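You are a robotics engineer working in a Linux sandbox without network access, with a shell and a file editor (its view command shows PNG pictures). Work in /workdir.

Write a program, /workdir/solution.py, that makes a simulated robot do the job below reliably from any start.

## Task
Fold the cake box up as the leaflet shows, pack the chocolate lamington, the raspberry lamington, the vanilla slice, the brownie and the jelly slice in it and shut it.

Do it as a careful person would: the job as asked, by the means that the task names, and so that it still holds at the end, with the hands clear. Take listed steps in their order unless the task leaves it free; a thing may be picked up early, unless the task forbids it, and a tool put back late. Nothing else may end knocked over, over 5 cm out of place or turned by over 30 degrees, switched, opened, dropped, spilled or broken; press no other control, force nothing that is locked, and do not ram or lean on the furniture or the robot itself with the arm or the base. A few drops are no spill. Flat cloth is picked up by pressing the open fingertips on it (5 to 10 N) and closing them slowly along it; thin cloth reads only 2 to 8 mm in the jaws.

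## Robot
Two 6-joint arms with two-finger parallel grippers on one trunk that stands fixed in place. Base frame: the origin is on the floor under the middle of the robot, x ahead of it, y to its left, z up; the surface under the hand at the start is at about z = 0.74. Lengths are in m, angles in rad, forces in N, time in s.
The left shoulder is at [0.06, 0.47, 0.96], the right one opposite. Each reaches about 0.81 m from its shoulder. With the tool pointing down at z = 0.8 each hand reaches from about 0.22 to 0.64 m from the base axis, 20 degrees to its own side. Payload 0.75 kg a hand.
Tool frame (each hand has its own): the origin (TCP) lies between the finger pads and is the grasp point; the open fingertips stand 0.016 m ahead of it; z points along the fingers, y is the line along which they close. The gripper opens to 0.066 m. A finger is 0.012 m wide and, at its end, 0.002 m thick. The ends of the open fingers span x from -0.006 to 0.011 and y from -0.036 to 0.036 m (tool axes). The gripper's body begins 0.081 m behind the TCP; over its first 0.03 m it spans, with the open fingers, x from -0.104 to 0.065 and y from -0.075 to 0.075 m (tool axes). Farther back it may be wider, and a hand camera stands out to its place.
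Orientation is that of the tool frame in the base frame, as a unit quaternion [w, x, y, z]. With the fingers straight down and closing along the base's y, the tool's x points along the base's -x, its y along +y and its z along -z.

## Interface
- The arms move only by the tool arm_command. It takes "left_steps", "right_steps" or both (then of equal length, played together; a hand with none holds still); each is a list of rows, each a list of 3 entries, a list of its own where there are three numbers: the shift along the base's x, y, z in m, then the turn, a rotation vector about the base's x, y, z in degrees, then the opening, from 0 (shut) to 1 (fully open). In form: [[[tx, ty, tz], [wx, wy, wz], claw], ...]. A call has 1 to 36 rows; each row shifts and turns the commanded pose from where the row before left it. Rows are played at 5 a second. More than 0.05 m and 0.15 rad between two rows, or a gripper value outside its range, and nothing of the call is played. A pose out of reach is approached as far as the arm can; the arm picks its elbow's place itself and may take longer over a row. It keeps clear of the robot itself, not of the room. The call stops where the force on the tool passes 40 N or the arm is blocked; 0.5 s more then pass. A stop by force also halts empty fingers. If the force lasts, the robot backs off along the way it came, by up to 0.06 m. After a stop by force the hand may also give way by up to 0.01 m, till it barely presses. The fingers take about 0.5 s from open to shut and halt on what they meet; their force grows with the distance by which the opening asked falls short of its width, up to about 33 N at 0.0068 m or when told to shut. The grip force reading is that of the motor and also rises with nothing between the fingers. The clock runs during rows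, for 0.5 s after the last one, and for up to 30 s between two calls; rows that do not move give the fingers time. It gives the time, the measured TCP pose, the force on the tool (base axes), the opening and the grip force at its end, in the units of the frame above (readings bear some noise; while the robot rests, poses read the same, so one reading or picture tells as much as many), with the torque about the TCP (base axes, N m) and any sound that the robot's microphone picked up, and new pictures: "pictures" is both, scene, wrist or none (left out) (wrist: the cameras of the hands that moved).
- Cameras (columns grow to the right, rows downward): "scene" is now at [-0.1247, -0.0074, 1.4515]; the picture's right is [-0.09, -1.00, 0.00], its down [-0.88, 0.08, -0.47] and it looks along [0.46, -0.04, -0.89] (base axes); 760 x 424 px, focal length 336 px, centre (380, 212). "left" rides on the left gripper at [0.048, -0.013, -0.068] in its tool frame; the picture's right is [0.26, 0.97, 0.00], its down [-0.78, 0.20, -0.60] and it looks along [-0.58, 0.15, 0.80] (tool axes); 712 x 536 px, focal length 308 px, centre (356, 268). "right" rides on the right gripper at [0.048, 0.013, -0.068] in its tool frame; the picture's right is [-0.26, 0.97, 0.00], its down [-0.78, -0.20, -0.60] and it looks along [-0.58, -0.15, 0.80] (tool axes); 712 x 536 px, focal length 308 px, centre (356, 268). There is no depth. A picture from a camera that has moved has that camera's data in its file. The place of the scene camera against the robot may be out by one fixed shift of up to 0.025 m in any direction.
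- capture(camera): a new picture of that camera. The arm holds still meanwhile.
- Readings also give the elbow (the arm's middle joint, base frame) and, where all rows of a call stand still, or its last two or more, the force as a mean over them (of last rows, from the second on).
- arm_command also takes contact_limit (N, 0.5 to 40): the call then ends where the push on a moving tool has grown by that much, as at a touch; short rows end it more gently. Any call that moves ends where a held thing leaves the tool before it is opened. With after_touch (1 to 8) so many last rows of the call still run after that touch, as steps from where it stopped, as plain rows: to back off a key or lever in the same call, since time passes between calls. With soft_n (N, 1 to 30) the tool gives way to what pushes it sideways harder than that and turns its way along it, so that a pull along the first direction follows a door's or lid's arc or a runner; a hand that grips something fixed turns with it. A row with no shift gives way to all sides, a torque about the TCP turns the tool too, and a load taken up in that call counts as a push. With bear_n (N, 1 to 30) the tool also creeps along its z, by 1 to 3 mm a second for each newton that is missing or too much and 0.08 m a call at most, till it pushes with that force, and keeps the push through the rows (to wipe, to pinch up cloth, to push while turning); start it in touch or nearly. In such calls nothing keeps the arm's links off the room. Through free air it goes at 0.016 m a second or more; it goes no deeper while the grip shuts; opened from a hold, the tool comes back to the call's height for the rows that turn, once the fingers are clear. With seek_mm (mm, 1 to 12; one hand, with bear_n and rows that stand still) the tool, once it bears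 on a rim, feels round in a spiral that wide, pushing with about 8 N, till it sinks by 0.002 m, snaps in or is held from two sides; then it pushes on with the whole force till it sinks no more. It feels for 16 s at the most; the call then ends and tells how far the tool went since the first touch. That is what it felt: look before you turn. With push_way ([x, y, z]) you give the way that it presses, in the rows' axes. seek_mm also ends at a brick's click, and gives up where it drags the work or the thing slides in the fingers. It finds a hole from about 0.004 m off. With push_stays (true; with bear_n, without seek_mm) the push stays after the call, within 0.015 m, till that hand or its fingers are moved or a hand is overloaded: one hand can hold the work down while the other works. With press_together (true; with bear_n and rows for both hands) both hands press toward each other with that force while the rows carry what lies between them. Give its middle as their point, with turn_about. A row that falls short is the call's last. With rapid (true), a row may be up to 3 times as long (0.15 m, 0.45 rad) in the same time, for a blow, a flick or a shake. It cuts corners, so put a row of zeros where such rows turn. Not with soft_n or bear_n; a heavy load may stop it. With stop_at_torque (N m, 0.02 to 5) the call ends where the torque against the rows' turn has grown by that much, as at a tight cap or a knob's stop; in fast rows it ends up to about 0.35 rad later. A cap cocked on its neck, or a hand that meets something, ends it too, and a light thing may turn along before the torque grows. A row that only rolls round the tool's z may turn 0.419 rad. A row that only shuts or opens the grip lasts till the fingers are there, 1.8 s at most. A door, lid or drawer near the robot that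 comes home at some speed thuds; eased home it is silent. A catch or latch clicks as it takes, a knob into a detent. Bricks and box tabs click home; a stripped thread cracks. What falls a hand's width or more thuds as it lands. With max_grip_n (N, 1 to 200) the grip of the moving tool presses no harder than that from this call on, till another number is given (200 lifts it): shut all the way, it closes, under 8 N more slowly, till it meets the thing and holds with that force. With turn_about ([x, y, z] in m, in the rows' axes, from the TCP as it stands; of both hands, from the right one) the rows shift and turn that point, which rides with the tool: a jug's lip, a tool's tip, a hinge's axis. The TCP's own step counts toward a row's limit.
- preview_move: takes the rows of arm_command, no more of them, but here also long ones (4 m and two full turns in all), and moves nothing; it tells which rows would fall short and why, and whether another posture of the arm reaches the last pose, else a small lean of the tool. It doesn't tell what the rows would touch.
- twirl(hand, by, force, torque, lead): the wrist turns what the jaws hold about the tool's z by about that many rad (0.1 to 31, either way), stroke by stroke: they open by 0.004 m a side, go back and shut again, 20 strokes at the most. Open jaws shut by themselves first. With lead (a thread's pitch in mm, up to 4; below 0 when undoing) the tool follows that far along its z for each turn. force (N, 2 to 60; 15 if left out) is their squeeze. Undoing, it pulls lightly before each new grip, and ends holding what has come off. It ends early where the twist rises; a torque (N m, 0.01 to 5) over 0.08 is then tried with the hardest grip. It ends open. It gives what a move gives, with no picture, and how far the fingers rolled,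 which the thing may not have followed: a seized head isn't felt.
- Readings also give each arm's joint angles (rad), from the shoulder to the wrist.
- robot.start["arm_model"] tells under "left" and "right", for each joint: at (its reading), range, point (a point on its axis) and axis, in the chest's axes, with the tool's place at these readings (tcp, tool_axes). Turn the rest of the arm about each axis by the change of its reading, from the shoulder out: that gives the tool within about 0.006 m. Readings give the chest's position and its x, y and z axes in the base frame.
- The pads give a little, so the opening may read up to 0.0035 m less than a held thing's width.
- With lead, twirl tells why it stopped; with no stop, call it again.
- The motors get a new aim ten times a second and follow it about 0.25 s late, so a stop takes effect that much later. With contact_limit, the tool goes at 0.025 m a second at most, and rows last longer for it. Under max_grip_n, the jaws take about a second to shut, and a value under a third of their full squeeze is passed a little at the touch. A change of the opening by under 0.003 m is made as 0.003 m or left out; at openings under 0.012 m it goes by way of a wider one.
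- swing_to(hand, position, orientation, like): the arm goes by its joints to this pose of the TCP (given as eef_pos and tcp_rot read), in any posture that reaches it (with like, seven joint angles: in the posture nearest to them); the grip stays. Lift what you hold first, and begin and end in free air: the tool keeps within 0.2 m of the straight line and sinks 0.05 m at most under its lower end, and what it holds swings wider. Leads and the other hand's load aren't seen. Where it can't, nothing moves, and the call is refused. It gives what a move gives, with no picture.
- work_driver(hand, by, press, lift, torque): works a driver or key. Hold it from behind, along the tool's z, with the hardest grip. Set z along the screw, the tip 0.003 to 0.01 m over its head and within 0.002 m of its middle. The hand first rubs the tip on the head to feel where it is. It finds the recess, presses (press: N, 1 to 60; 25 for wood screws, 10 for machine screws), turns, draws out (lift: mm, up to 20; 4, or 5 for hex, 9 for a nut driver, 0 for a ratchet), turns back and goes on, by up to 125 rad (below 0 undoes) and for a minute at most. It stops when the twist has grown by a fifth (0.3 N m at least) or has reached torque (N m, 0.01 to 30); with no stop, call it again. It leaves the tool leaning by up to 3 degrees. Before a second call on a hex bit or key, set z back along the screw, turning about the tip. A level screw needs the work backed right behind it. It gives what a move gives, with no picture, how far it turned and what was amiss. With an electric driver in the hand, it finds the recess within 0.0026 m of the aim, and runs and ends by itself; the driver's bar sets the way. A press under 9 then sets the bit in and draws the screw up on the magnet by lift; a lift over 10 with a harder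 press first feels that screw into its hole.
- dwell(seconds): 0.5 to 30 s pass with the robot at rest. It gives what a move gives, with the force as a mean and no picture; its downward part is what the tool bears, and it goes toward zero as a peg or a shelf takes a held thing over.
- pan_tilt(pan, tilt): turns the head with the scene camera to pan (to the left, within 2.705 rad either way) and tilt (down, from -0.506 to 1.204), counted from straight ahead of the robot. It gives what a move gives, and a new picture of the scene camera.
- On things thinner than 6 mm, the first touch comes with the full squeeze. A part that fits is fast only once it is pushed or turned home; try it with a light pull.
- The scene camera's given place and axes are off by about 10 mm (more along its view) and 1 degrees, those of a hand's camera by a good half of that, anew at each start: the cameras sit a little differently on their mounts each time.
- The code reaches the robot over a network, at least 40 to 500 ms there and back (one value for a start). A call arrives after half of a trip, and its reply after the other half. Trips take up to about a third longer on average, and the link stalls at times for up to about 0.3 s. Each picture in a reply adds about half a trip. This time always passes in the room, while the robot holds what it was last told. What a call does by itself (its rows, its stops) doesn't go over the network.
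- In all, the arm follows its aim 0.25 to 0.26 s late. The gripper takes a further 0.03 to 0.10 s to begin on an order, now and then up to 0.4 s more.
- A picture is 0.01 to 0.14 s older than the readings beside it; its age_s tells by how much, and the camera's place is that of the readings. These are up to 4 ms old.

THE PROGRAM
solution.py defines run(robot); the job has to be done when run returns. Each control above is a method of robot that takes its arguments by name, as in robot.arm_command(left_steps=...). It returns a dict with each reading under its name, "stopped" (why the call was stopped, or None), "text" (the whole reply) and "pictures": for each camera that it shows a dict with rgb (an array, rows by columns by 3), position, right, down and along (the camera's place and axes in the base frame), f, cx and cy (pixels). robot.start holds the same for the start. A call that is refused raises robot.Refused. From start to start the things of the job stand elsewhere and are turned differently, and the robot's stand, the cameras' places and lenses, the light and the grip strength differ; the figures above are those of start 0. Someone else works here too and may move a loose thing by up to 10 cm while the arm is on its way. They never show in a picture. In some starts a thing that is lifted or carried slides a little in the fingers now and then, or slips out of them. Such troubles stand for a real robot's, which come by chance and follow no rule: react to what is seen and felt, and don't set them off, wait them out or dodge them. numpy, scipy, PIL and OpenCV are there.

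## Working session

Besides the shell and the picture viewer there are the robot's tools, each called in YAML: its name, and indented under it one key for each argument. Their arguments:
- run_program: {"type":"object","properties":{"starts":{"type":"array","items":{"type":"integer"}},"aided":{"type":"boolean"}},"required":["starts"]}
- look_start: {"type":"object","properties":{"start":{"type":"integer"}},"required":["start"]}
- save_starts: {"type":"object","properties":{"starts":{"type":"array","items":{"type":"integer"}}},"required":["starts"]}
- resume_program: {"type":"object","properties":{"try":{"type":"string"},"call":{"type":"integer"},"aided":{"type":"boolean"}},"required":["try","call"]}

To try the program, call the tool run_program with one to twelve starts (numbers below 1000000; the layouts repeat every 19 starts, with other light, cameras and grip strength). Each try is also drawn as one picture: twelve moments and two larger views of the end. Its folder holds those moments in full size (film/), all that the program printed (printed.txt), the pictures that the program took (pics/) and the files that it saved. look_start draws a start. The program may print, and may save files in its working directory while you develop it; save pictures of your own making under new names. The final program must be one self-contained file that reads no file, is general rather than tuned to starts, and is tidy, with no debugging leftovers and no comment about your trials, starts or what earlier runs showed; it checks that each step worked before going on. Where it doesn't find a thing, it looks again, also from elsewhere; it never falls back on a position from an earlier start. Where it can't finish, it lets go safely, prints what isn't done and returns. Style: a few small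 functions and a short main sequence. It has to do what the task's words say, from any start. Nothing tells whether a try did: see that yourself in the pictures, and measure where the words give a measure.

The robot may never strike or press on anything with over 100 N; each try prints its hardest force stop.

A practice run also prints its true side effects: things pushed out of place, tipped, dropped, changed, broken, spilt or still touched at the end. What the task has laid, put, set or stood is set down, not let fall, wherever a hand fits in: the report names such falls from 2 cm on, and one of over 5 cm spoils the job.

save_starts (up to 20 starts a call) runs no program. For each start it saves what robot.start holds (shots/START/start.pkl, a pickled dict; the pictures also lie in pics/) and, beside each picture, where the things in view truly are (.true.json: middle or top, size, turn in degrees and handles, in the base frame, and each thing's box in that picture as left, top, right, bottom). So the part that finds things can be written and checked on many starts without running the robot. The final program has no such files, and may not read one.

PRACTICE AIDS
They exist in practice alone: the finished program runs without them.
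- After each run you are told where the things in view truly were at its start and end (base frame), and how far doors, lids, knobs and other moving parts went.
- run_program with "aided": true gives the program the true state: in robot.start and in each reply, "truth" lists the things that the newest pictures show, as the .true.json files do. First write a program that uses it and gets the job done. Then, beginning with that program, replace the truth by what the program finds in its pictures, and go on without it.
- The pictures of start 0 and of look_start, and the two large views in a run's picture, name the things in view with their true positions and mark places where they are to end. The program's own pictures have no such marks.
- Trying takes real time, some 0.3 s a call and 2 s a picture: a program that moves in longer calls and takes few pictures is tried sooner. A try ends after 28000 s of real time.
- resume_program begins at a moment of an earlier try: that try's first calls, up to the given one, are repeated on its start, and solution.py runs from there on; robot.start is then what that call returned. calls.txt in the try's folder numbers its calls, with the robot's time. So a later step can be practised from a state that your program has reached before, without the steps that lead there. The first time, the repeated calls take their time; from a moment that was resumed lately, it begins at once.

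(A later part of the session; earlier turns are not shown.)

```bash
cd /workdir && ls && wc -l c*.py && cat c5_front.py
```

```text
a.png
b.png
c1_geo.py
c2_pic.py
c3_rig.py
c3_room.py
c4_fold.py
c5_front.py
c6_lid.py
c7_cake.py
c8_shut.py
c9_main.py
cl.sh
dev.py
e1.py
e2.py
ed.py
exp.py
exp2.py
exp_full.py
exp_keep.py
f.sh
fin.py
kin.py
last.sh
lk.py
maps.py
mk.py
mk.sh
mont.py
o1.txt
o2.txt
old
ortho.py
p0.py
p1.py
p2.py
p3.py
p4.py
p5.py
pics
pinch.py
r.sh
runs
s1.py
s2.py
s3.py
shots
sim.py
solution.py
start0
stp.py
stq.py
sv.py
t1.py
t10.py
t11.py
t12.py
t2.py
t3.py
t4.py
t5.py
t6.py
t7.py
t8.py
t9.py
v0.py
v1.py
v2.py
v3.py
v4.py
v5.py
v6.py
v7.py
v8.py
v9.py
vis.py
w1.py
w2.py
w3.py
w4.py
w5.py
w6.py
xlib.py
xlib2.py
  150 c1_geo.py
  187 c2_pic.py
  478 c3_rig.py
  162 c3_room.py
  178 c4_fold.py
  198 c5_front.py
   81 c6_lid.py
  284 c7_cake.py
  171 c8_shut.py
  110 c9_main.py
 1999 total


# ---------------------------------------------------------------- the front and the back

def fold_ear(rig, ear, end=138, hold=20):
    """Works the jaws like a compass: one fingertip pins the box down, the other sweeps the ear in."""
    sx, sy = np.sign(PANELS[ear][1])

    def at(angle, flip, push=0., off=0., up=0.):
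        """The sweeping tip stands at this angle from the ear's flat place."""
        r, z = np.interp(angle, (0, 130, 150), (28, 31, 31)), np.interp(angle, (30, 80, 130), (8, 12, 27))
        pin, tip = (carry(rig.box(), (sx * (91.5 + off - v), sy * (93 + u), z + up))
                    for u, v, z in ((12, 63, 3), (r * cos(angle), r * sin(angle), z)))
        y = flip * (tip - pin) / norm(tip - pin)
        x = np.cross(Z, y) / norm(y[:2])
        lean = turn(Y, -flip * sx * sy * np.interp(angle, (90, 130), (24, 8)))
        return pose(np.c_[x, y, np.cross(x, y)], (pin + tip) / 2 + Z) @ lean, min(66, norm(tip - pin)), -push * Z

    angles = np.linspace(-4, end, 14)
    flip, = arrange(rig, near(385, 350 - 20 * sy), ('left', {flip: [at(a, flip)[0] for a in angles[::4]] for flip in (1, -1)}))
    approach(rig, at(-4, flip, 0, 22, 80)[0])
    rig.settle('left', *at(-4, flip, 0, 22, 55)[:2], tolerance=2)
    rig.settle('left', *at(-4, flip, 0, 10, 10)[:2], tries=1)
    rig.move('left', at(-4, flip, 0, 0, 6), at(-4, flip), mm=4)
    newtons = rig.press('left', *at(-4, flip)[:2], 22)
    say('ear', rig.st('left'), end='')
    for i in range(0, 14, 5):
        rig.move('left', *[at(a, flip, newtons) for a in angles[i:i + 5]])
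        say(rig.st('left'), end='')
    rig.wait(hold)
    rig.move('left', *[at(a, flip, newtons / 2) for a in np.linspace(end, 48, 7)], at(48, flip, up=75))
    rig.judge(*[{ear: angle} for angle in (83, 70, 55, 38, 20, 0)])


def put_in_ear(rig, ear):
    """Folds a front ear, after folding its side again if that has sagged."""
    side = PANELS[ear][0]
    if rig.angle(side) < 73 and rig.angle(ear) < 25:
        put_up_side(rig, side)
    fold_ear(rig, ear)


def tip_over(rig, wall, end=87, hold=25, newtons=25):
    """Bends a flat wall up: holds the box by the top corner of a side and tips it over onto that wall."""
    sy = np.sign(PANELS[wall][1][1])
    corner = carry(inv(rig.hinge(wall)) @ rig.frames()['left side'], (-135.5, 85 * sy, 0))
    grasp = shift(*corner) @ turn(Y, -33) @ turn(Z, 180) @ DOWN

    def at(angle, push=0.):
        F = rig.hinge(wall)
        return F @ turn(Y, angle) @ grasp, 0, push * (.25 * sin(3 * min(angle, 60)) * F[:3, 0] - Z)

    arrange(rig, near(400 - 10 * sy, 350 - 20 * sy), ('left', {0: [at(a)[0] for a in np.linspace(0, end, 5)]}))
    take(rig, inv(rig.box()) @ at(0)[0])
    say('tip', rig.st('left'), end='')
    rig.move('left', at(7), at(14))
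    say(rig.st('left'), end='')
    push = rig.press('left', at(14)[0], 0, newtons)
    say(f'push {push:.0f}', rig.st('left'), end='')
    way = [at(a, push * np.interp(a, (35, 70), (1, .5))) for a in np.linspace(14, end, 13)]
    for i in range(0, 12, 3):
        rig.move('left', *way[i:i + 4], degrees=6)
        say(rig.st('left'), end='')
    rig.wait(hold)
    rig.move('left', *[at(a, 4 * a / end) for a in np.linspace(end, 0, 13)[1:]], degrees=8)
    say(rig.st('left'), end='')
    rig.grip('left', 30)
    rig.move('left', (rig.tool('left') @ shift(z=-60), 30), (rig.tool('left') @ shift(z=-80), 66))
    rig.judge(*[{wall: angle} for angle in ((50, 35, 18, 0) if sy < 0 else (26, 13, 0, 40))])


ROLL = ('front wall', 'wall top', 'inner wall')
LOCKED = {'front wall': 90, 'wall top': 79, 'inner wall': 101, 'right side': 89, 'left side': 90, 'right front ear': 90, 'left front ear': 90}


def crease_top(rig, low=44, end=-37, hold=20):
    """Takes the front wall's rim between the fingertips, with the inner wall deep in the jaws, and bends the wall top over."""
    hand = Jaws(rig, lambda: rig.hinge('front wall'), camera_side=(-1, 0, 0))

    def at(wall, lean, back=-2., push=0., jaws=0.):
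        x, z = 53 * cos(wall) + back * sin(lean), 1.5 + 53 * sin(wall) + back * cos(lean)
        return *hand.at(x, z, lean, jaws), -push * Z

    start = rig.angle('front wall')
    arrange(rig, near(385, 370), ('left', {0: [at(start, 90 - start)[0], at(low, end)[0], hand.at(-72, 66, 8, finger=-1)[0]]}))
    approach(rig, at(start, 90 - start, 85)[0])
    start = rig.angle('front wall')
    rig.settle('left', *at(start, 90 - start, 66, jaws=30)[:2])
    rig.settle('left', *at(start, 90 - start, jaws=30)[:2])
    rig.grip('left', 0, 14)
    say('top', rig.st('left'), end='')
    for way in np.linspace((start, 90 - start, -2, 2), (low, end, 4, 5), 15).reshape(3, 5, 4):
        rig.move('left', *[at(*a) for a in way], degrees=7)
        say(rig.st('left'), end='')
    rig.wait(hold)
    rig.move('left', *[at(*a) for a in np.linspace((low, end, 4), (start, -10, 4), 7)[1:]], degrees=7)
    say(rig.st('left'), end='')
    rig.grip('left', 40)
    hand.leave(80)
    rig.judge(*[dict(zip(ROLL, (start + 2, angle, 1))) for angle in (37, 20, 0, 52)])


def roll_over(rig, hand, slide=33):
    """Rolls the inner wall over the ears and down, with the other finger behind the front wall.

    The inner finger takes the wall along: by its edge, or by its back if it has been rolled before and sprung out again.
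    It overshoots, so that the box slides and the front wall stands up.
    """
    def rolling(slope):
        along, lean = np.interp(slope, (45, 90), (39, 45)), 14 * cos(slope)
        x, z = -7 - along * cos(slope) - 1.5 * sin(slope), 54.5 - along * sin(slope) + 1.5 * cos(slope)
        jaws = min(66, (1.5 + 12 * cos(slope) ** 2 - x) / cos(lean))
        return *hand.at(x - slide, z, lean, jaws, -1), 8 * (-Z * np.clip(1.6 - slope / 45, 0, 1) + (.3 - slope / 110) * ahead)

    def edge():
        return carry(inv(hand.F) @ rig.frames()['inner wall'], (0, -205.5, -1.5))[::2]

    tilt, *level = (-22, -39 - slide, 66, 8) if sum(map(rig.angle, ROLL)) < 148 else (30, -46 - slide, 45, 14)
    approach(rig, hand.at(*edge() + (25, 24), tilt, finger=-1)[0])
    ahead, first = rig.box()[:3, 1], np.r_[edge() + (13, -6), tilt]
    rig.settle('left', *hand.at(*first + [4, 0, 0], finger=-1))
    say('lock', rig.st('left'), end='')
    for u in np.linspace(0, 1, 7)[1:]:
        rig.move('left', (*hand.at(*first + np.array([u, min(1, 1.15 * u), u]) * (level - first), finger=-1), 2 * ahead - 3 * Z), mm=6)
    say(rig.st('left'), end='')
    for slope in (6, -12, 12, -6, 15, 30, 45, 60, 75, 90):
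        rig.move('left', rolling(slope), mm=5)
        say(rig.st('left'), end='')


def work_tabs(rig, hand):
    """Works the tabs along the floor by easing and shutting the jaws, and leans on them so that they dip into their slots.

    Lets go before the hand stands up again, which would lift them out. Gives where the inner wall is, if they got there.
    """
    def ease():
        rig.grip('left', rig.width('left') + 6)
        rig.grip('left', 0)
        say(rig.st('left'), end='')

    rig.grip('left', 0)
    for _ in range(12):
        if not rig.clicked and rig.width('left') > 11.5:
            ease()
    if not rig.clicked:
        hand.step(z=np.clip(9 - rig.force('left')[2], -3, 3) * -rig.give('left'), lean=-11 - hand.lean(), degrees=3)
        say('rock', rig.st('left'), end='')
    if not rig.clicked:
        ease()
    wall = carry(hand.F, hand.tip(-1) + 1.5 * X) if rig.width('left') < 14 else None
    rig.grip('left', rig.width('left') + 14)
    rig.move('left', hand.at(hand.tip(0)[0], 18, 0, rig.jaws['left']))
    rig.grip('left', 66)
    hand.leave(65)
    return wall


def press_top(rig, wall):
    """Presses the tabs down into their slots, with both fingertips on the inner wall."""
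    ways = [pose(rig.box()[:3, :3], (*wall[:2], 57)) @ turn(Z, yaw) @ DOWN for yaw in (90, -90)]
    goal = max(ways, key=lambda T: rig.margin('left', [T]))
    rig.travel('left', shift(z=30) @ goal, height=90)
    rig.settle('left', shift(z=7) @ goal, 66)
    for newtons in (24, 32):
        if not rig.clicked or newtons < 30:
            rig.press('left', goal, 66, newtons)
            rig.wait(1)
            say('press', rig.st('left'), end='')
    rig.move('left', (shift(z=40) @ goal, 66))


def lock_front(rig):
    hand, rest = Jaws(rig, lambda: rig.hinge('front wall'), camera_side=(-1, 0, 0)), [rig.angle(name) for name in ROLL]
    rolled_in = rig.angle('front wall') > 80 and rig.angle('inner wall') > 80
    arrange(rig, near(385, 370), ('left', {0: [hand.at(*at, finger=-1)[0] for at in ((50, 100, -22), (-72, 66, 8), (-42, 10, 0))]}))
    if rolled_in:
        take(rig, inv(rig.box()) @ hand.at(-7, 19)[0], 44)
    else:
        roll_over(rig, hand)
    wall = work_tabs(rig, hand)
    if wall is not None:
        press_top(rig, wall)
    rig.disturbed(15, 3, shift(*rig.box()[:3, 1] * 12 * (not rolled_in)))
    if rig.clicked:
        rig.firm = tuple(LOCKED)
        for name, angle in LOCKED.items():
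            rig.expect(name, angle, .7)
        rig.judge({})
    else:
        rig.judge(*[dict(zip(ROLL, angles)) for angles in ((55, 52, 57), (90, 72, 107), (70, 60, 80), (55, 45, 30), rest)])


def square(rig, side):
    """Pinches a side that has sagged outward upright again."""
    x = 93 * np.sign(PANELS[side][1][0])
    take(rig, max((shift(x, 0, 34) @ turn(Z, yaw) @ DOWN for yaw in (90, -90)), key=lambda T: rig.margin('left', [rig.box() @ T])), 44)
    rig.move('left', (rig.tool('left'), 30), (shift(z=60) @ rig.tool('left'), 30))
    rig.judge({side: 84})
```

```bash
cd /workdir && cat c9_main.py && diff old/ctx15a/c5_front.py c5_front.py
```

```text
# ---------------------------------------------------------------- the job

def locate(rig):
    """Finds the box and the cakes with the hands out of the way, turning the head if they don't show."""
    rig.park('right')
    rig.park('left')
    for pan in (None, .2, -.2, 0.):
        if pan is not None:
            rig.call('pan_tilt', pan=pan, tilt=1.05)
        picture = rig.capture('scene')
        rig.search(picture)
        rig.note(picture)
        if rig.agreement(picture) > .75 and find_board(rig, picture):
            rig.views = rig.views[:1] + [picture]
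            return inspect(rig)
    raise Failed('the box or the board is not to be seen')


def ensure(rig, what, done, action, *arguments, tries=4):
    """Repeats an action till its result is seen."""
    astray = False
    for left in range(tries, -1, -1):
        try:
            if astray:
                locate(rig)
            astray = False
            if done():
                return
            if left:
                say('\nSTEP', action.__name__, arguments, rig.spy.n)
                action(rig, *arguments)
        except Astray:
            say('ASTRAY')
            astray = True
    raise Failed(what)


def bend(rig, crease, least, action, *arguments):
    ensure(rig, f'the {crease} is not folded', lambda: rig.angle(crease) >= least, action, *arguments)


def fold_sides(rig):
    for side in ('right side', 'left side'):
        bend(rig, side, 77, put_up_side, side)


def fold_front(rig):
    for ear in ('right front ear', 'left front ear'):
        bend(rig, ear, 70, put_in_ear, ear)
    bend(rig, 'front wall', 40, tip_over, 'front wall', 87, 25)
    for side in ('right side', 'left side'):
        if rig.angle(side) < 79:
            bend(rig, side, 76, square, side)
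    bend(rig, 'wall top', 25, crease_top)
    ensure(rig, 'the front wall is not locked', lambda: rig.firm, lock_front)


def fold_back(rig):
    for ear in ('right back ear', 'left back ear'):
        bend(rig, ear, 72, fold_ear, ear)
    bend(rig, 'back wall', 18, tip_over, 'back wall', 84, 0)
    for flap, least in (('right lid wing', 84), ('lid flap', 44), ('left lid wing', 84)):
        bend(rig, flap, least, fold_flap, flap)


def begin(rig):
    rig.x[BOX][:2] = 420, 250
    rig.views = [rig.capture('scene')]
    ensure(rig, 'the box is not to be seen', lambda: 'left' in rig.mount, locate)


def make_ready(rig):
    survey(rig)
    arrange(rig, stretch(rig), *shutting(rig))


def fill(rig):
    ensure(rig, 'the cakes are not to be seen', lambda: all(name in rig.places for name in SLOTS), make_ready)
    for name in SLOTS:
        ensure(rig, f'the {name} is not packed', lambda: packed(rig, name), pack, name, tries=6)


def close(rig):
    ensure(rig, 'the lid is not shut', lambda: opening(rig) < 3, shut)
    rig.park('right')
    rig.park('left')


def let_go(rig, hand):
    """Sets down a cake that the hand may hold, opens it and takes it out of the way."""
    try:
        if rig.jaws[hand] == 0 and rig.width(hand) > 25:
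            rig.move(hand, (shift(z=15 - rig.tool(hand)[2, 3]) @ rig.tool(hand), 0), mm=5, contact_limit=12)
        rig.grip(hand, 66)
        rig.park(hand)
    except (Failed, rig.robot.Refused):
        print(f'The {hand} hand could not be taken away.')


def run(robot):
    rig = Rig(robot)
    try:
        for step in (begin, fold_sides, fold_front, fold_back, fill, close):
            step(rig)
    except (Failed, robot.Refused) as reason:
        print(f'Not done: {reason}, so the cakes are not all in a shut box.')
        for hand in OFFSET:
            let_go(rig, hand)
106c106,107
<     The inner finger's back takes the wall's edge along. It overshoots, so that the box slides and the front wall stands up.
---
>     The inner finger takes the wall along: by its edge, or by its back if it has been rolled before and sprung out again.
>     It overshoots, so that the box slides and the front wall stands up.
117,118c118,120
<     approach(rig, hand.at(*edge() + (25, 24), -22, finger=-1)[0])
<     ahead, first, level = rig.box()[:3, 1], np.r_[edge() + (13, -6), -22], np.array([-39 - slide, 66, 8])
---
>     tilt, *level = (-22, -39 - slide, 66, 8) if sum(map(rig.angle, ROLL)) < 148 else (30, -46 - slide, 45, 14)
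>     approach(rig, hand.at(*edge() + (25, 24), tilt, finger=-1)[0])
>     ahead, first = rig.box()[:3, 1], np.r_[edge() + (13, -6), tilt]
129,131c131,140
< def click_home(rig, hand):
<     """Works the tabs along the floor by easing and shutting the jaws, and rocks them till they click into their slots."""
<     rig.clicked = False
---
> def work_tabs(rig, hand):
>     """Works the tabs along the floor by easing and shutting the jaws, and leans on them so that they dip into their slots.
> 
>     Lets go before the hand stands up again, which would lift them out. Gives where the inner wall is, if they got there.
>     """
>     def ease():
>         rig.grip('left', rig.width('left') + 6)
>         rig.grip('left', 0)
>         say(rig.st('left'), end='')
> 
133,142c142,146
<     for lean in (-10, 4, -14) * 4:
<         for n in range(10):
<             say(rig.st('left'), end='')
<             if rig.clicked or rig.width('left') < 11.5 and (n or lean == -10):
<                 break
<             rig.grip('left', rig.width('left') + 6)
<             rig.grip('left', 0)
<         if rig.clicked:
<             return
<         hand.step(z=np.clip(8 - rig.force('left')[2], -3, 3) * -rig.give('left'), lean=lean - hand.lean(), degrees=3)
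---
>     for _ in range(12):
>         if not rig.clicked and rig.width('left') > 11.5:
>             ease()
>     if not rig.clicked:
>         hand.step(z=np.clip(9 - rig.force('left')[2], -3, 3) * -rig.give('left'), lean=-11 - hand.lean(), degrees=3)
143a148,169
>     if not rig.clicked:
>         ease()
>     wall = carry(hand.F, hand.tip(-1) + 1.5 * X) if rig.width('left') < 14 else None
>     rig.grip('left', rig.width('left') + 14)
>     rig.move('left', hand.at(hand.tip(0)[0], 18, 0, rig.jaws['left']))
>     rig.grip('left', 66)
>     hand.leave(65)
>     return wall
> 
> 
> def press_top(rig, wall):
>     """Presses the tabs down into their slots, with both fingertips on the inner wall."""
>     ways = [pose(rig.box()[:3, :3], (*wall[:2], 57)) @ turn(Z, yaw) @ DOWN for yaw in (90, -90)]
>     goal = max(ways, key=lambda T: rig.margin('left', [T]))
>     rig.travel('left', shift(z=30) @ goal, height=90)
>     rig.settle('left', shift(z=7) @ goal, 66)
>     for newtons in (24, 32):
>         if not rig.clicked or newtons < 30:
>             rig.press('left', goal, 66, newtons)
>             rig.wait(1)
>             say('press', rig.st('left'), end='')
>     rig.move('left', (shift(z=40) @ goal, 66))
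148,149c174
<     if sum(rest) > 150:
<         raise Failed('the front wall has sprung out of its slots')
---
>     rolled_in = rig.angle('front wall') > 80 and rig.angle('inner wall') > 80
151,159c176,184
<     roll_over(rig, hand)
<     click_home(rig, hand)
<     rig.move('left', hand.at(*hand.tip(0)[::2], 0, 0))
<     rig.grip('left', 66)
<     hand.leave(75)
<     rig.disturbed(15, 3, shift(*rig.box()[:3, 1] * 12))
<     if not rig.clicked:
<         rig.judge(*[dict(zip(ROLL, angles)) for angles in ((55, 52, 57), (90, 79, 100), (70, 60, 80), (55, 45, 30), rest)])
<     if rig.clicked or rig.angle('front wall') > 83 and rig.angle('inner wall') > 90:
---
>     if rolled_in:
>         take(rig, inv(rig.box()) @ hand.at(-7, 19)[0], 44)
>     else:
>         roll_over(rig, hand)
>     wall = work_tabs(rig, hand)
>     if wall is not None:
>         press_top(rig, wall)
>     rig.disturbed(15, 3, shift(*rig.box()[:3, 1] * 12 * (not rolled_in)))
>     if rig.clicked:
163a189,190
>     else:
>         rig.judge(*[dict(zip(ROLL, angles)) for angles in ((55, 52, 57), (90, 72, 107), (70, 60, 80), (55, 45, 30), rest)])
```

```bash
cd /workdir && cat c1_geo.py c2_pic.py
```

```text
"""Folds the cake box, packs the five cakes and shuts the lid.

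Lengths are in mm and angles in degrees. World: the robot's base axes, with z = 0 on the table.
Box frame: origin under the middle of the base, x toward the right side, y toward the lid.
"""
import re
from itertools import combinations, product

import cv2
import numpy as np
from scipy.ndimage import map_coordinates
from scipy.optimize import least_squares
from scipy.spatial.transform import Rotation

TABLE_Z = 0.74
X, Y, Z = np.eye(3)


class Failed(Exception):
    """A step that did not work, even when tried again."""


class Astray(Exception):
    """The box is not as it was thought to be."""


# ---------------------------------------------------------------- geometry

def pose(R=np.eye(3), p=(0, 0, 0)):
    T = np.eye(4)
    T[:3, :3], T[:3, 3] = R, p
    return T


def shift(x=0., y=0., z=0.):
    return pose(p=(x, y, z))


def turn(axis, degrees=1., about=(0, 0, 0)):
    R = cv2.Rodrigues(np.radians(degrees) * np.asarray(axis, float))[0]
    return pose(R, about - R @ about)


def carry(T, points):
    return np.asarray(points, float) @ T[:3, :3].T + T[:3, 3]


def gap(A, B):
    """Shift and turn (rotation vector) that lead from pose A to pose B."""
    return np.r_[B[:3, 3] - A[:3, 3], Rotation.from_matrix(B[:3, :3] @ A[:3, :3].T).as_rotvec(degrees=True)]


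def nudge(T, d):
    """Pose T shifted by d[:3] and turned by d[3:] about its own origin."""
    return shift(*d[:3]) @ turn(d[3:], about=T[:3, 3]) @ T


def sin(degrees):
    return np.sin(np.radians(degrees))


def cos(degrees):
    return np.cos(np.radians(degrees))


def heading(v):
    return np.degrees(np.arctan2(v[1], v[0]))


inv, norm = np.linalg.inv, np.linalg.norm
DOWN = turn(Y, 180)
TIPS = shift(4, 0, 16)      # from the TCP to the point between the fingertips


# ---------------------------------------------------------------- the card blank

def rectangle(x0, x1, y0, y1):
    return [(x0, y0), (x1, y0), (x1, y1), (x0, y1)]


def mirrored(outline, sx=-1, sy=1):
    return [(sx * x, sy * y) for x, y in outline][::sx * sy]


SIDE = rectangle(91.5, 144.5, -93, 93)
EAR = [(94, -93), (94, -152), (131, -152), (143, -134), (143, -93)]
WING = [(87, 153), (97, 157), (108, 166), (119, 182), (129, 204), (129, 310), (87, 327)]
INNER = [(32, -205.7), (34, -208.7), (66, -208.7), (68, -205.7), (86.5, -205.7), (88.5, -156.5)]
# panel: (parent, a point of its crease, the way it sticks out, outline), all as the blank lies flat
PANELS = {
    'base': (None, (0, 0), 0, rectangle(-91.5, 91.5, -96.5, 96.5)),
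    'right side': ('base', (91.5, 0), 0, SIDE),
    'left side': ('base', (-91.5, 0), 180, mirrored(SIDE)),
    'right front ear': ('right side', (118.5, -93), -90, EAR),
    'left front ear': ('left side', (-118.5, -93), -90, mirrored(EAR)),
    'right back ear': ('right side', (118.5, 93), 90, mirrored(EAR, 1, -1)),
    'left back ear': ('left side', (-118.5, 93), 90, mirrored(EAR, -1, -1)),
    'front wall': ('base', (0, -96.5), -90, rectangle(-91.5, 91.5, -149.5, -96.5)),
    'wall top': ('front wall', (0, -149.5), -90, rectangle(-88.5, 88.5, -156.5, -149.5)),
    'inner wall': ('wall top', (0, -156.5), -90, INNER + mirrored(INNER)),
    'back wall': ('base', (0, 96.5), 90, rectangle(-91.5, 91.5, 96.5, 150)),
    'lid': ('back wall', (0, 150), 90, rectangle(-87, 87, 150, 333)),
    'lid flap': ('lid', (0, 333), 90, [(78, 333), (67, 377), (-67, 377), (-78, 333)]),
    'right lid wing': ('lid', (87, 257), 0, WING),
    'left lid wing': ('lid', (-87, 257), 180, mirrored(WING)),
}
NAMES = list(PANELS)
CREASES = NAMES[1:]


def flat_hinge(name):
    """Frame on a crease of the flat blank: x out along the panel, z up."""
    _, point, way, _ = PANELS[name]
    return shift(*point) @ turn(Z, way)


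def panel_frames(box, angles):
    """For each panel, the pose that takes its flat outline (mid-thickness at z = 0) into the world."""
    frames = {'base': box @ shift(z=1.5)}
    for name, angle in zip(CREASES, angles):
        H = flat_hinge(name)
        frames[name] = frames[PANELS[name][0]] @ turn(H[:3, 1], -angle, H[:3, 3])
    return frames


def hangs_on(name, crease):
    return name is not None and (name == crease or hangs_on(PANELS[name][0], crease))


def edge_samples(step=5):
    """Points along the edges of all panels, on both faces and between them: panel number, place, direction."""
    rows = []
    for i, name in enumerate(NAMES):
        P = np.array(PANELS[name][3], float)
        for a, b in zip(P, np.roll(P, -1, 0)):
            n = int(norm(b - a) // step)
            rows += [(i, *(a + (j + .5) / n * (b - a)), z, *(b - a) / norm(b - a), 0)
                     for j in range(n) for z in (-1.5, 0, 1.5)]
    rows = np.array(rows)
    return rows[:, 0].astype(int), rows[:, 1:4], rows[:, 4:]


EDGE_PANEL, EDGE_POINT, EDGE_WAY = edge_samples()
PANEL_MASKS = [cv2.fillPoly(np.zeros((800, 800), np.uint8), [np.round(PANELS[name][3]).astype(np.int32) + 400], 1) for name in NAMES]
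MOVES_WITH = np.array([[hangs_on(name, crease) for crease in CREASES] for name in NAMES])


def set_after(angle, hold=0.):
    """Where a crease comes to rest after it was bent to this angle and held for so many seconds."""
    return np.maximum(0., (.6 + .003 * hold) * (angle - 15))

# ---------------------------------------------------------------- pictures

class Picture:
    """A camera's picture, with maps of what is table, card and robot."""

    def __init__(self, data):
        self.f, self.centre = data['f'], np.array([data['cx'], data['cy']]) - .5
        axes = Rotation.from_matrix(np.c_[data['right'], data['down'], data['along']]).as_matrix()
        self.given = pose(axes, 1000 * (np.array(data['position']) - TABLE_Z * Z))
        self.rgb = cv2.GaussianBlur(data['rgb'].astype(np.float32), (0, 0), .7) + 1
        self.grey = self.rgb.mean(2)
        self.red, self.warm = (np.log(self.rgb[..., i] / self.rgb[..., i + 1]) for i in (0, 1))
        table = (self.red < -.06) & (self.warm > 0) & (self.grey > 50)
        card = (abs(self.red - .19) < .16) & (abs(self.warm - .33) < .18) & (self.grey > 80)
        colour = np.dstack([self.red, self.warm, np.log(self.grey)])
        green, brown = (np.median(colour[where], 0) if where.sum() > 300 else usual
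                        for where, usual in ((table, (-.16, .14, 4.8)), (card, (.13, .26, 5.))))
        self.colour, self.light, cool = colour - green, np.exp(brown[2]), (green[1] + brown[1]) / 2 - self.warm
        dim = self.grey < .42 * self.light
        self.near = len(dim) > 500          # a hand's camera
        self.dark = cv2.dilate(opened(dim, 15 if self.near else 5).astype(np.uint8), np.ones((5, 5))) > 0
        self.card = np.clip(2 * self.colour[..., 0] / (brown[0] - green[0]) - 1, -1, 1)      # 1 card, -1 table, 0 neither
        self.card[np.where(self.card > 0, cool > .04, self.near & (self.colour[..., 1] < -.15) & (self.grey < .8 * self.light))] = 0
        self.card -= .5 * self.near * ((cool > .07) & (self.colour[..., 0] < .3) & (self.grey > 100) & (self.card > -.5))
        self.card[dim] = .7
        self.card[self.dark] = 0
        slope = np.hypot(*np.gradient(np.log(self.grey)))
        self.on_card = cv2.erode(cv2.blur(self.card, (3, 3)), np.ones((7, 7) if self.near else (3, 3))) > .3
        self.busy = cv2.GaussianBlur(np.tanh(slope / .06), (0, 0), 1.5 if self.near else .6) * self.on_card

    def project(self, camera, points):
        d = (points - camera[:3, 3]) @ camera[:3, :3]
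        return self.centre + self.f * d[..., :2] / np.maximum(d[..., 2:], 1), d[..., 2]

    def on_plane(self, camera, pixels, z=0.):
        rays = np.c_[(np.asarray(pixels) - self.centre) / self.f, np.ones(len(pixels))] @ camera[:3, :3].T
        return camera[:3, 3] + rays * ((z - camera[2, 3]) / rays[:, 2:])

    def fill(self, mask, camera, corners, value=1):
        """Draws a flat polygon, cut off where it passes behind the camera."""
        depth, kept = (corners - camera[:3, 3]) @ camera[:3, 2] - 15, []
        for i in range(len(corners)):
            if (depth[i - 1] > 0) != (depth[i] > 0):
                kept.append(corners[i] + (corners[i - 1] - corners[i]) * depth[i] / (depth[i] - depth[i - 1]))
            if depth[i] > 0:
                kept.append(corners[i])
        if kept:
            cv2.fillPoly(mask, [np.round(16 * self.project(camera, np.array(kept))[0]).astype(np.int32)], value, shift=4)

    def silhouette(self, camera, frames):
        mask = np.zeros(self.grey.shape, np.uint8)
        for name, T in frames.items():
            outline = np.array(PANELS[name][3], float)
            for z in (-1.5, 0, 1.5):
                self.fill(mask, camera, carry(T, np.c_[outline, np.full(len(outline), z)]))
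        return mask

    def depth(self, camera, frames, pixels):
        """How far from the camera the model's nearest panel lies at these pixels."""
        rays, nearest = np.c_[(pixels - self.centre) / self.f, np.ones(len(pixels))], np.full(len(pixels), np.inf)
        for name, mask in zip(NAMES, PANEL_MASKS):
            C = inv(frames[name]) @ camera
            way = rays @ C[:3, :3].T
            t = -C[2, 3] / (way[:, 2] + 1e-9)
            u, v = np.clip(C[:2, 3] + t[:, None] * way[:, :2] + 400.5, 0, 799).astype(int).T
            nearest = np.where((mask[v, u] > 0) & (t > 15), np.minimum(nearest, t), nearest)
        return nearest

    def edge_points(self, camera, frames):
        """The model's edge points that show: panel, place, pixel, outward normal, and whether card lies behind them."""
        T = np.array([frames[name] for name in NAMES])[EDGE_PANEL]
        P = np.einsum('nij,nj->ni', T[:, :3, :3], EDGE_POINT) + T[:, :3, 3]
        uv, depth = self.project(camera, P)
        along = self.project(camera, P + .5 * np.einsum('nij,nj->ni', T[:, :3, :3], EDGE_WAY))[0] - uv
        n = along[:, ::-1] * [1, -1] / (norm(along, axis=1)[:, None] + 1e-9)
        mask = self.silhouette(camera, frames)
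        ahead, behind = (sample(mask, uv + k * n, 0) for k in (1.2, -1.2))
        n[ahead > behind] *= -1
        within = (depth > 20) & (uv > 3).all(1) & (uv < np.array(mask.shape[::-1]) - 4).all(1)
        outer = within & (EDGE_POINT[:, 2] != 0) & (ahead != behind) & (sample(mask, uv + 4 * n, 0) == 0)
        inner = within & (EDGE_POINT[:, 2] == 0) & (sample(self.on_card, uv, 0) > 0)
        step = n[inner] * (1 + 2.5 * self.f / depth[inner, None])
        here, *sides = (self.depth(camera, frames, uv[inner] + k * step) - depth[inner] for k in (0, 1, -1))
        inner[inner] = (here > -4) & (np.max(sides, 0) > 12) & (np.max(sides, 0) < 500)
        keep = outer | inner
        return EDGE_PANEL[keep], P[keep], uv[keep], n[keep], inner[keep]

    def find_seams(self, uv, n, reach):
        """How far along n an edge of card shows against other card, and whether one does."""
        s = np.arange(-reach - 1, reach + 1.5, .5)
        busy = sample(self.busy, uv[:, None] + s[:, None] * n[:, None])
        best = (busy * (1 - .3 * abs(s) / reach)).argmax(1)
        peak = np.maximum(0, busy - .7 * busy[np.arange(len(uv)), best, None]) * (abs(s - s[best, None]) < 5)
        return peak @ s / (peak.sum(1) + 1e-9), (busy.max(1) > .3) & (abs(s[best]) <= reach)

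    def find_edges(self, uv, n, reach):
        """How far along n the card really ends, and whether such an edge shows at all."""
        w = max(3, reach // 4)
        s = np.arange(-reach - w, reach + w + 1)
        sums = np.c_[np.zeros(len(uv)), np.cumsum(sample(self.card, uv[:, None] + s[:, None] * n[:, None]), 1)]
        i = np.arange(w, len(s) - w)
        inside, outside = (sums[:, i] - sums[:, i - w]) / w, (sums[:, i + 1] - sums[:, i + 1 + w]) / w
        clear = np.minimum(inside, outside) > .4
        best = (np.where(clear, inside + outside, -2) - .2 * abs(s[i]) / reach).argmax(1)
        r, k = np.arange(len(uv)), i[best]
        return s[k] + (sums[r, k + 3] - sums[r, k - 2]) / 2, clear[r, best]

    def patches(self, test):
        """The patches whose colour passes this test: outline, free part of it, and colour."""
        colour = cv2.GaussianBlur(self.colour.astype(np.float32), (0, 0), 1.5 if self.near else .3)
        mask = cv2.medianBlur(test(*colour.T).T.astype(np.uint8), 5 if self.near else 3)
        hidden = np.pad((self.dark & (colour[..., 0] < .25))[1:-1, 1:-1], 1, constant_values=1)
        hidden = cv2.dilate(hidden.astype(np.uint8), np.ones((7, 7))) > 0
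        for outline in cv2.findContours(mask, cv2.RETR_EXTERNAL, cv2.CHAIN_APPROX_NONE)[0]:
            u, v = outline[:, 0].T
            if (~hidden[v, u]).sum() > 20:
                inside = cv2.fillPoly(np.zeros_like(mask), [outline], 1) > 0
                yield outline[:, 0], outline[~hidden[v, u], 0], np.median(colour[inside], 0)

    def hull(self, camera, points):
        return cv2.convexHull(self.project(camera, points)[0].astype(np.float32))[:, 0]

    def hide(self, camera, points):
        """Leaves out the part of the picture that a thing with these corners covers."""
        mask = cv2.fillConvexPoly(np.zeros(self.grey.shape, np.uint8), self.hull(camera, points).astype(np.int32), 1) > 0
        self.card[mask] = self.busy[mask] = self.on_card[mask] = 0

    def fit_block(self, camera, pixels, corners, guess):
        """The level pose at which a block with these corners has its outline on these pixels."""
        def placed(v):
            return shift(*v[:2]) @ guess @ turn(Z, v[2])

        def misfit(v):
            uv = self.project(camera, carry(placed(v), corners))[0]
            uv = uv[cv2.convexHull(uv.astype(np.float32), returnPoints=False)[:, 0]]
            n = (np.roll(uv, -1, 0) - uv)[:, ::-1] * [1, -1]
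            n /= norm(n, axis=1)[:, None]
            return np.r_[(pixels @ n.T - (n * uv).sum(1)).max(1) + v[3], v[3]]

        fits = [least_squares(misfit, [0, 0, yaw, 1.], loss='soft_l1', max_nfev=25) for yaw in (0, 45, 90, 135)]
        return placed(min(fits, key=lambda fit: fit.cost).x)


def opened(mask, size):
    """The mask without its parts that are narrower than size."""
    return cv2.morphologyEx(mask.astype(np.uint8), cv2.MORPH_OPEN, np.ones((size, size))) > 0


def sample(image, pixels, order=1):
    return map_coordinates(image, [pixels[..., 1], pixels[..., 0]], order=order, mode='nearest')


def finger_edges(width):
    """Points on the fingers' outlines (frame between the fingertips), their direction, and the way into the finger."""
    rows = []
    for s in (1, -1):
        near, far = np.array([4.9, s * width / 2, 0]), np.array([-4.8, s * width / 2, 0])
        outer, up_far, up_near = near + s * 2.45 * Y, np.array([-.352, s * .095, -1]), np.array([.213, s * .4, -1])
        for a, b, inward, n in ((near - 2 * X, far + 2 * X, -Z, 6), (far + 3 * up_far, far + 40 * up_far, X, 10),
                                (outer + 3 * up_near, outer + 22 * up_near, -X, 10)):
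            rows += [(a + u * (b - a), (b - a) / norm(b - a), inward) for u in np.linspace(0, 1, n)]
    return [np.array(column) for column in zip(*rows)]


def camera_mount(picture, given, width):
    """The hand camera's pose against the fingertips, from how the open fingers show in its picture."""
    P, way, inward = finger_edges(width)

    def outline(camera, moved=0):
        uv, along, into = (picture.project(camera, P - moved + .1 * d)[0] for d in (0, way, inward))
        n = (along - uv)[..., ::-1] * [1, -1]
        return uv, -n / norm(n, axis=-1, keepdims=True) * np.sign(((into - uv) * n).sum(-1, keepdims=True))

    grid = np.stack(np.meshgrid(*[np.arange(-18, 19, 2.)] * 3), -1).reshape(-1, 1, 3)
    uv, n = outline(given, grid)
    soft = cv2.GaussianBlur(np.clip(picture.grey, 60, 100), (0, 0), 3)
    d = np.r_[grid[(sample(soft, uv + 6 * n) - sample(soft, uv - 6 * n)).sum(1).argmax(), 0], 0, 0, 0]
    for reach in (10, 4):
        uv, n = outline(nudge(given, d))
        line = uv[:, None] + np.arange(-reach, reach + .1, .25)[:, None] * n[:, None]
        step = sample(picture.grey, line + n[:, None]) - sample(picture.grey, line - n[:, None])
        edge, seen = line[np.arange(len(uv)), step.argmax(1)], step.max(1) > 15
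        d = least_squares(lambda d: np.r_[((outline(nudge(given, d))[0] - edge) * n).sum(1) * seen, d[:3] / 12, d[3:] / .5],
                          d, loss='soft_l1').x
    return nudge(given, d)
```

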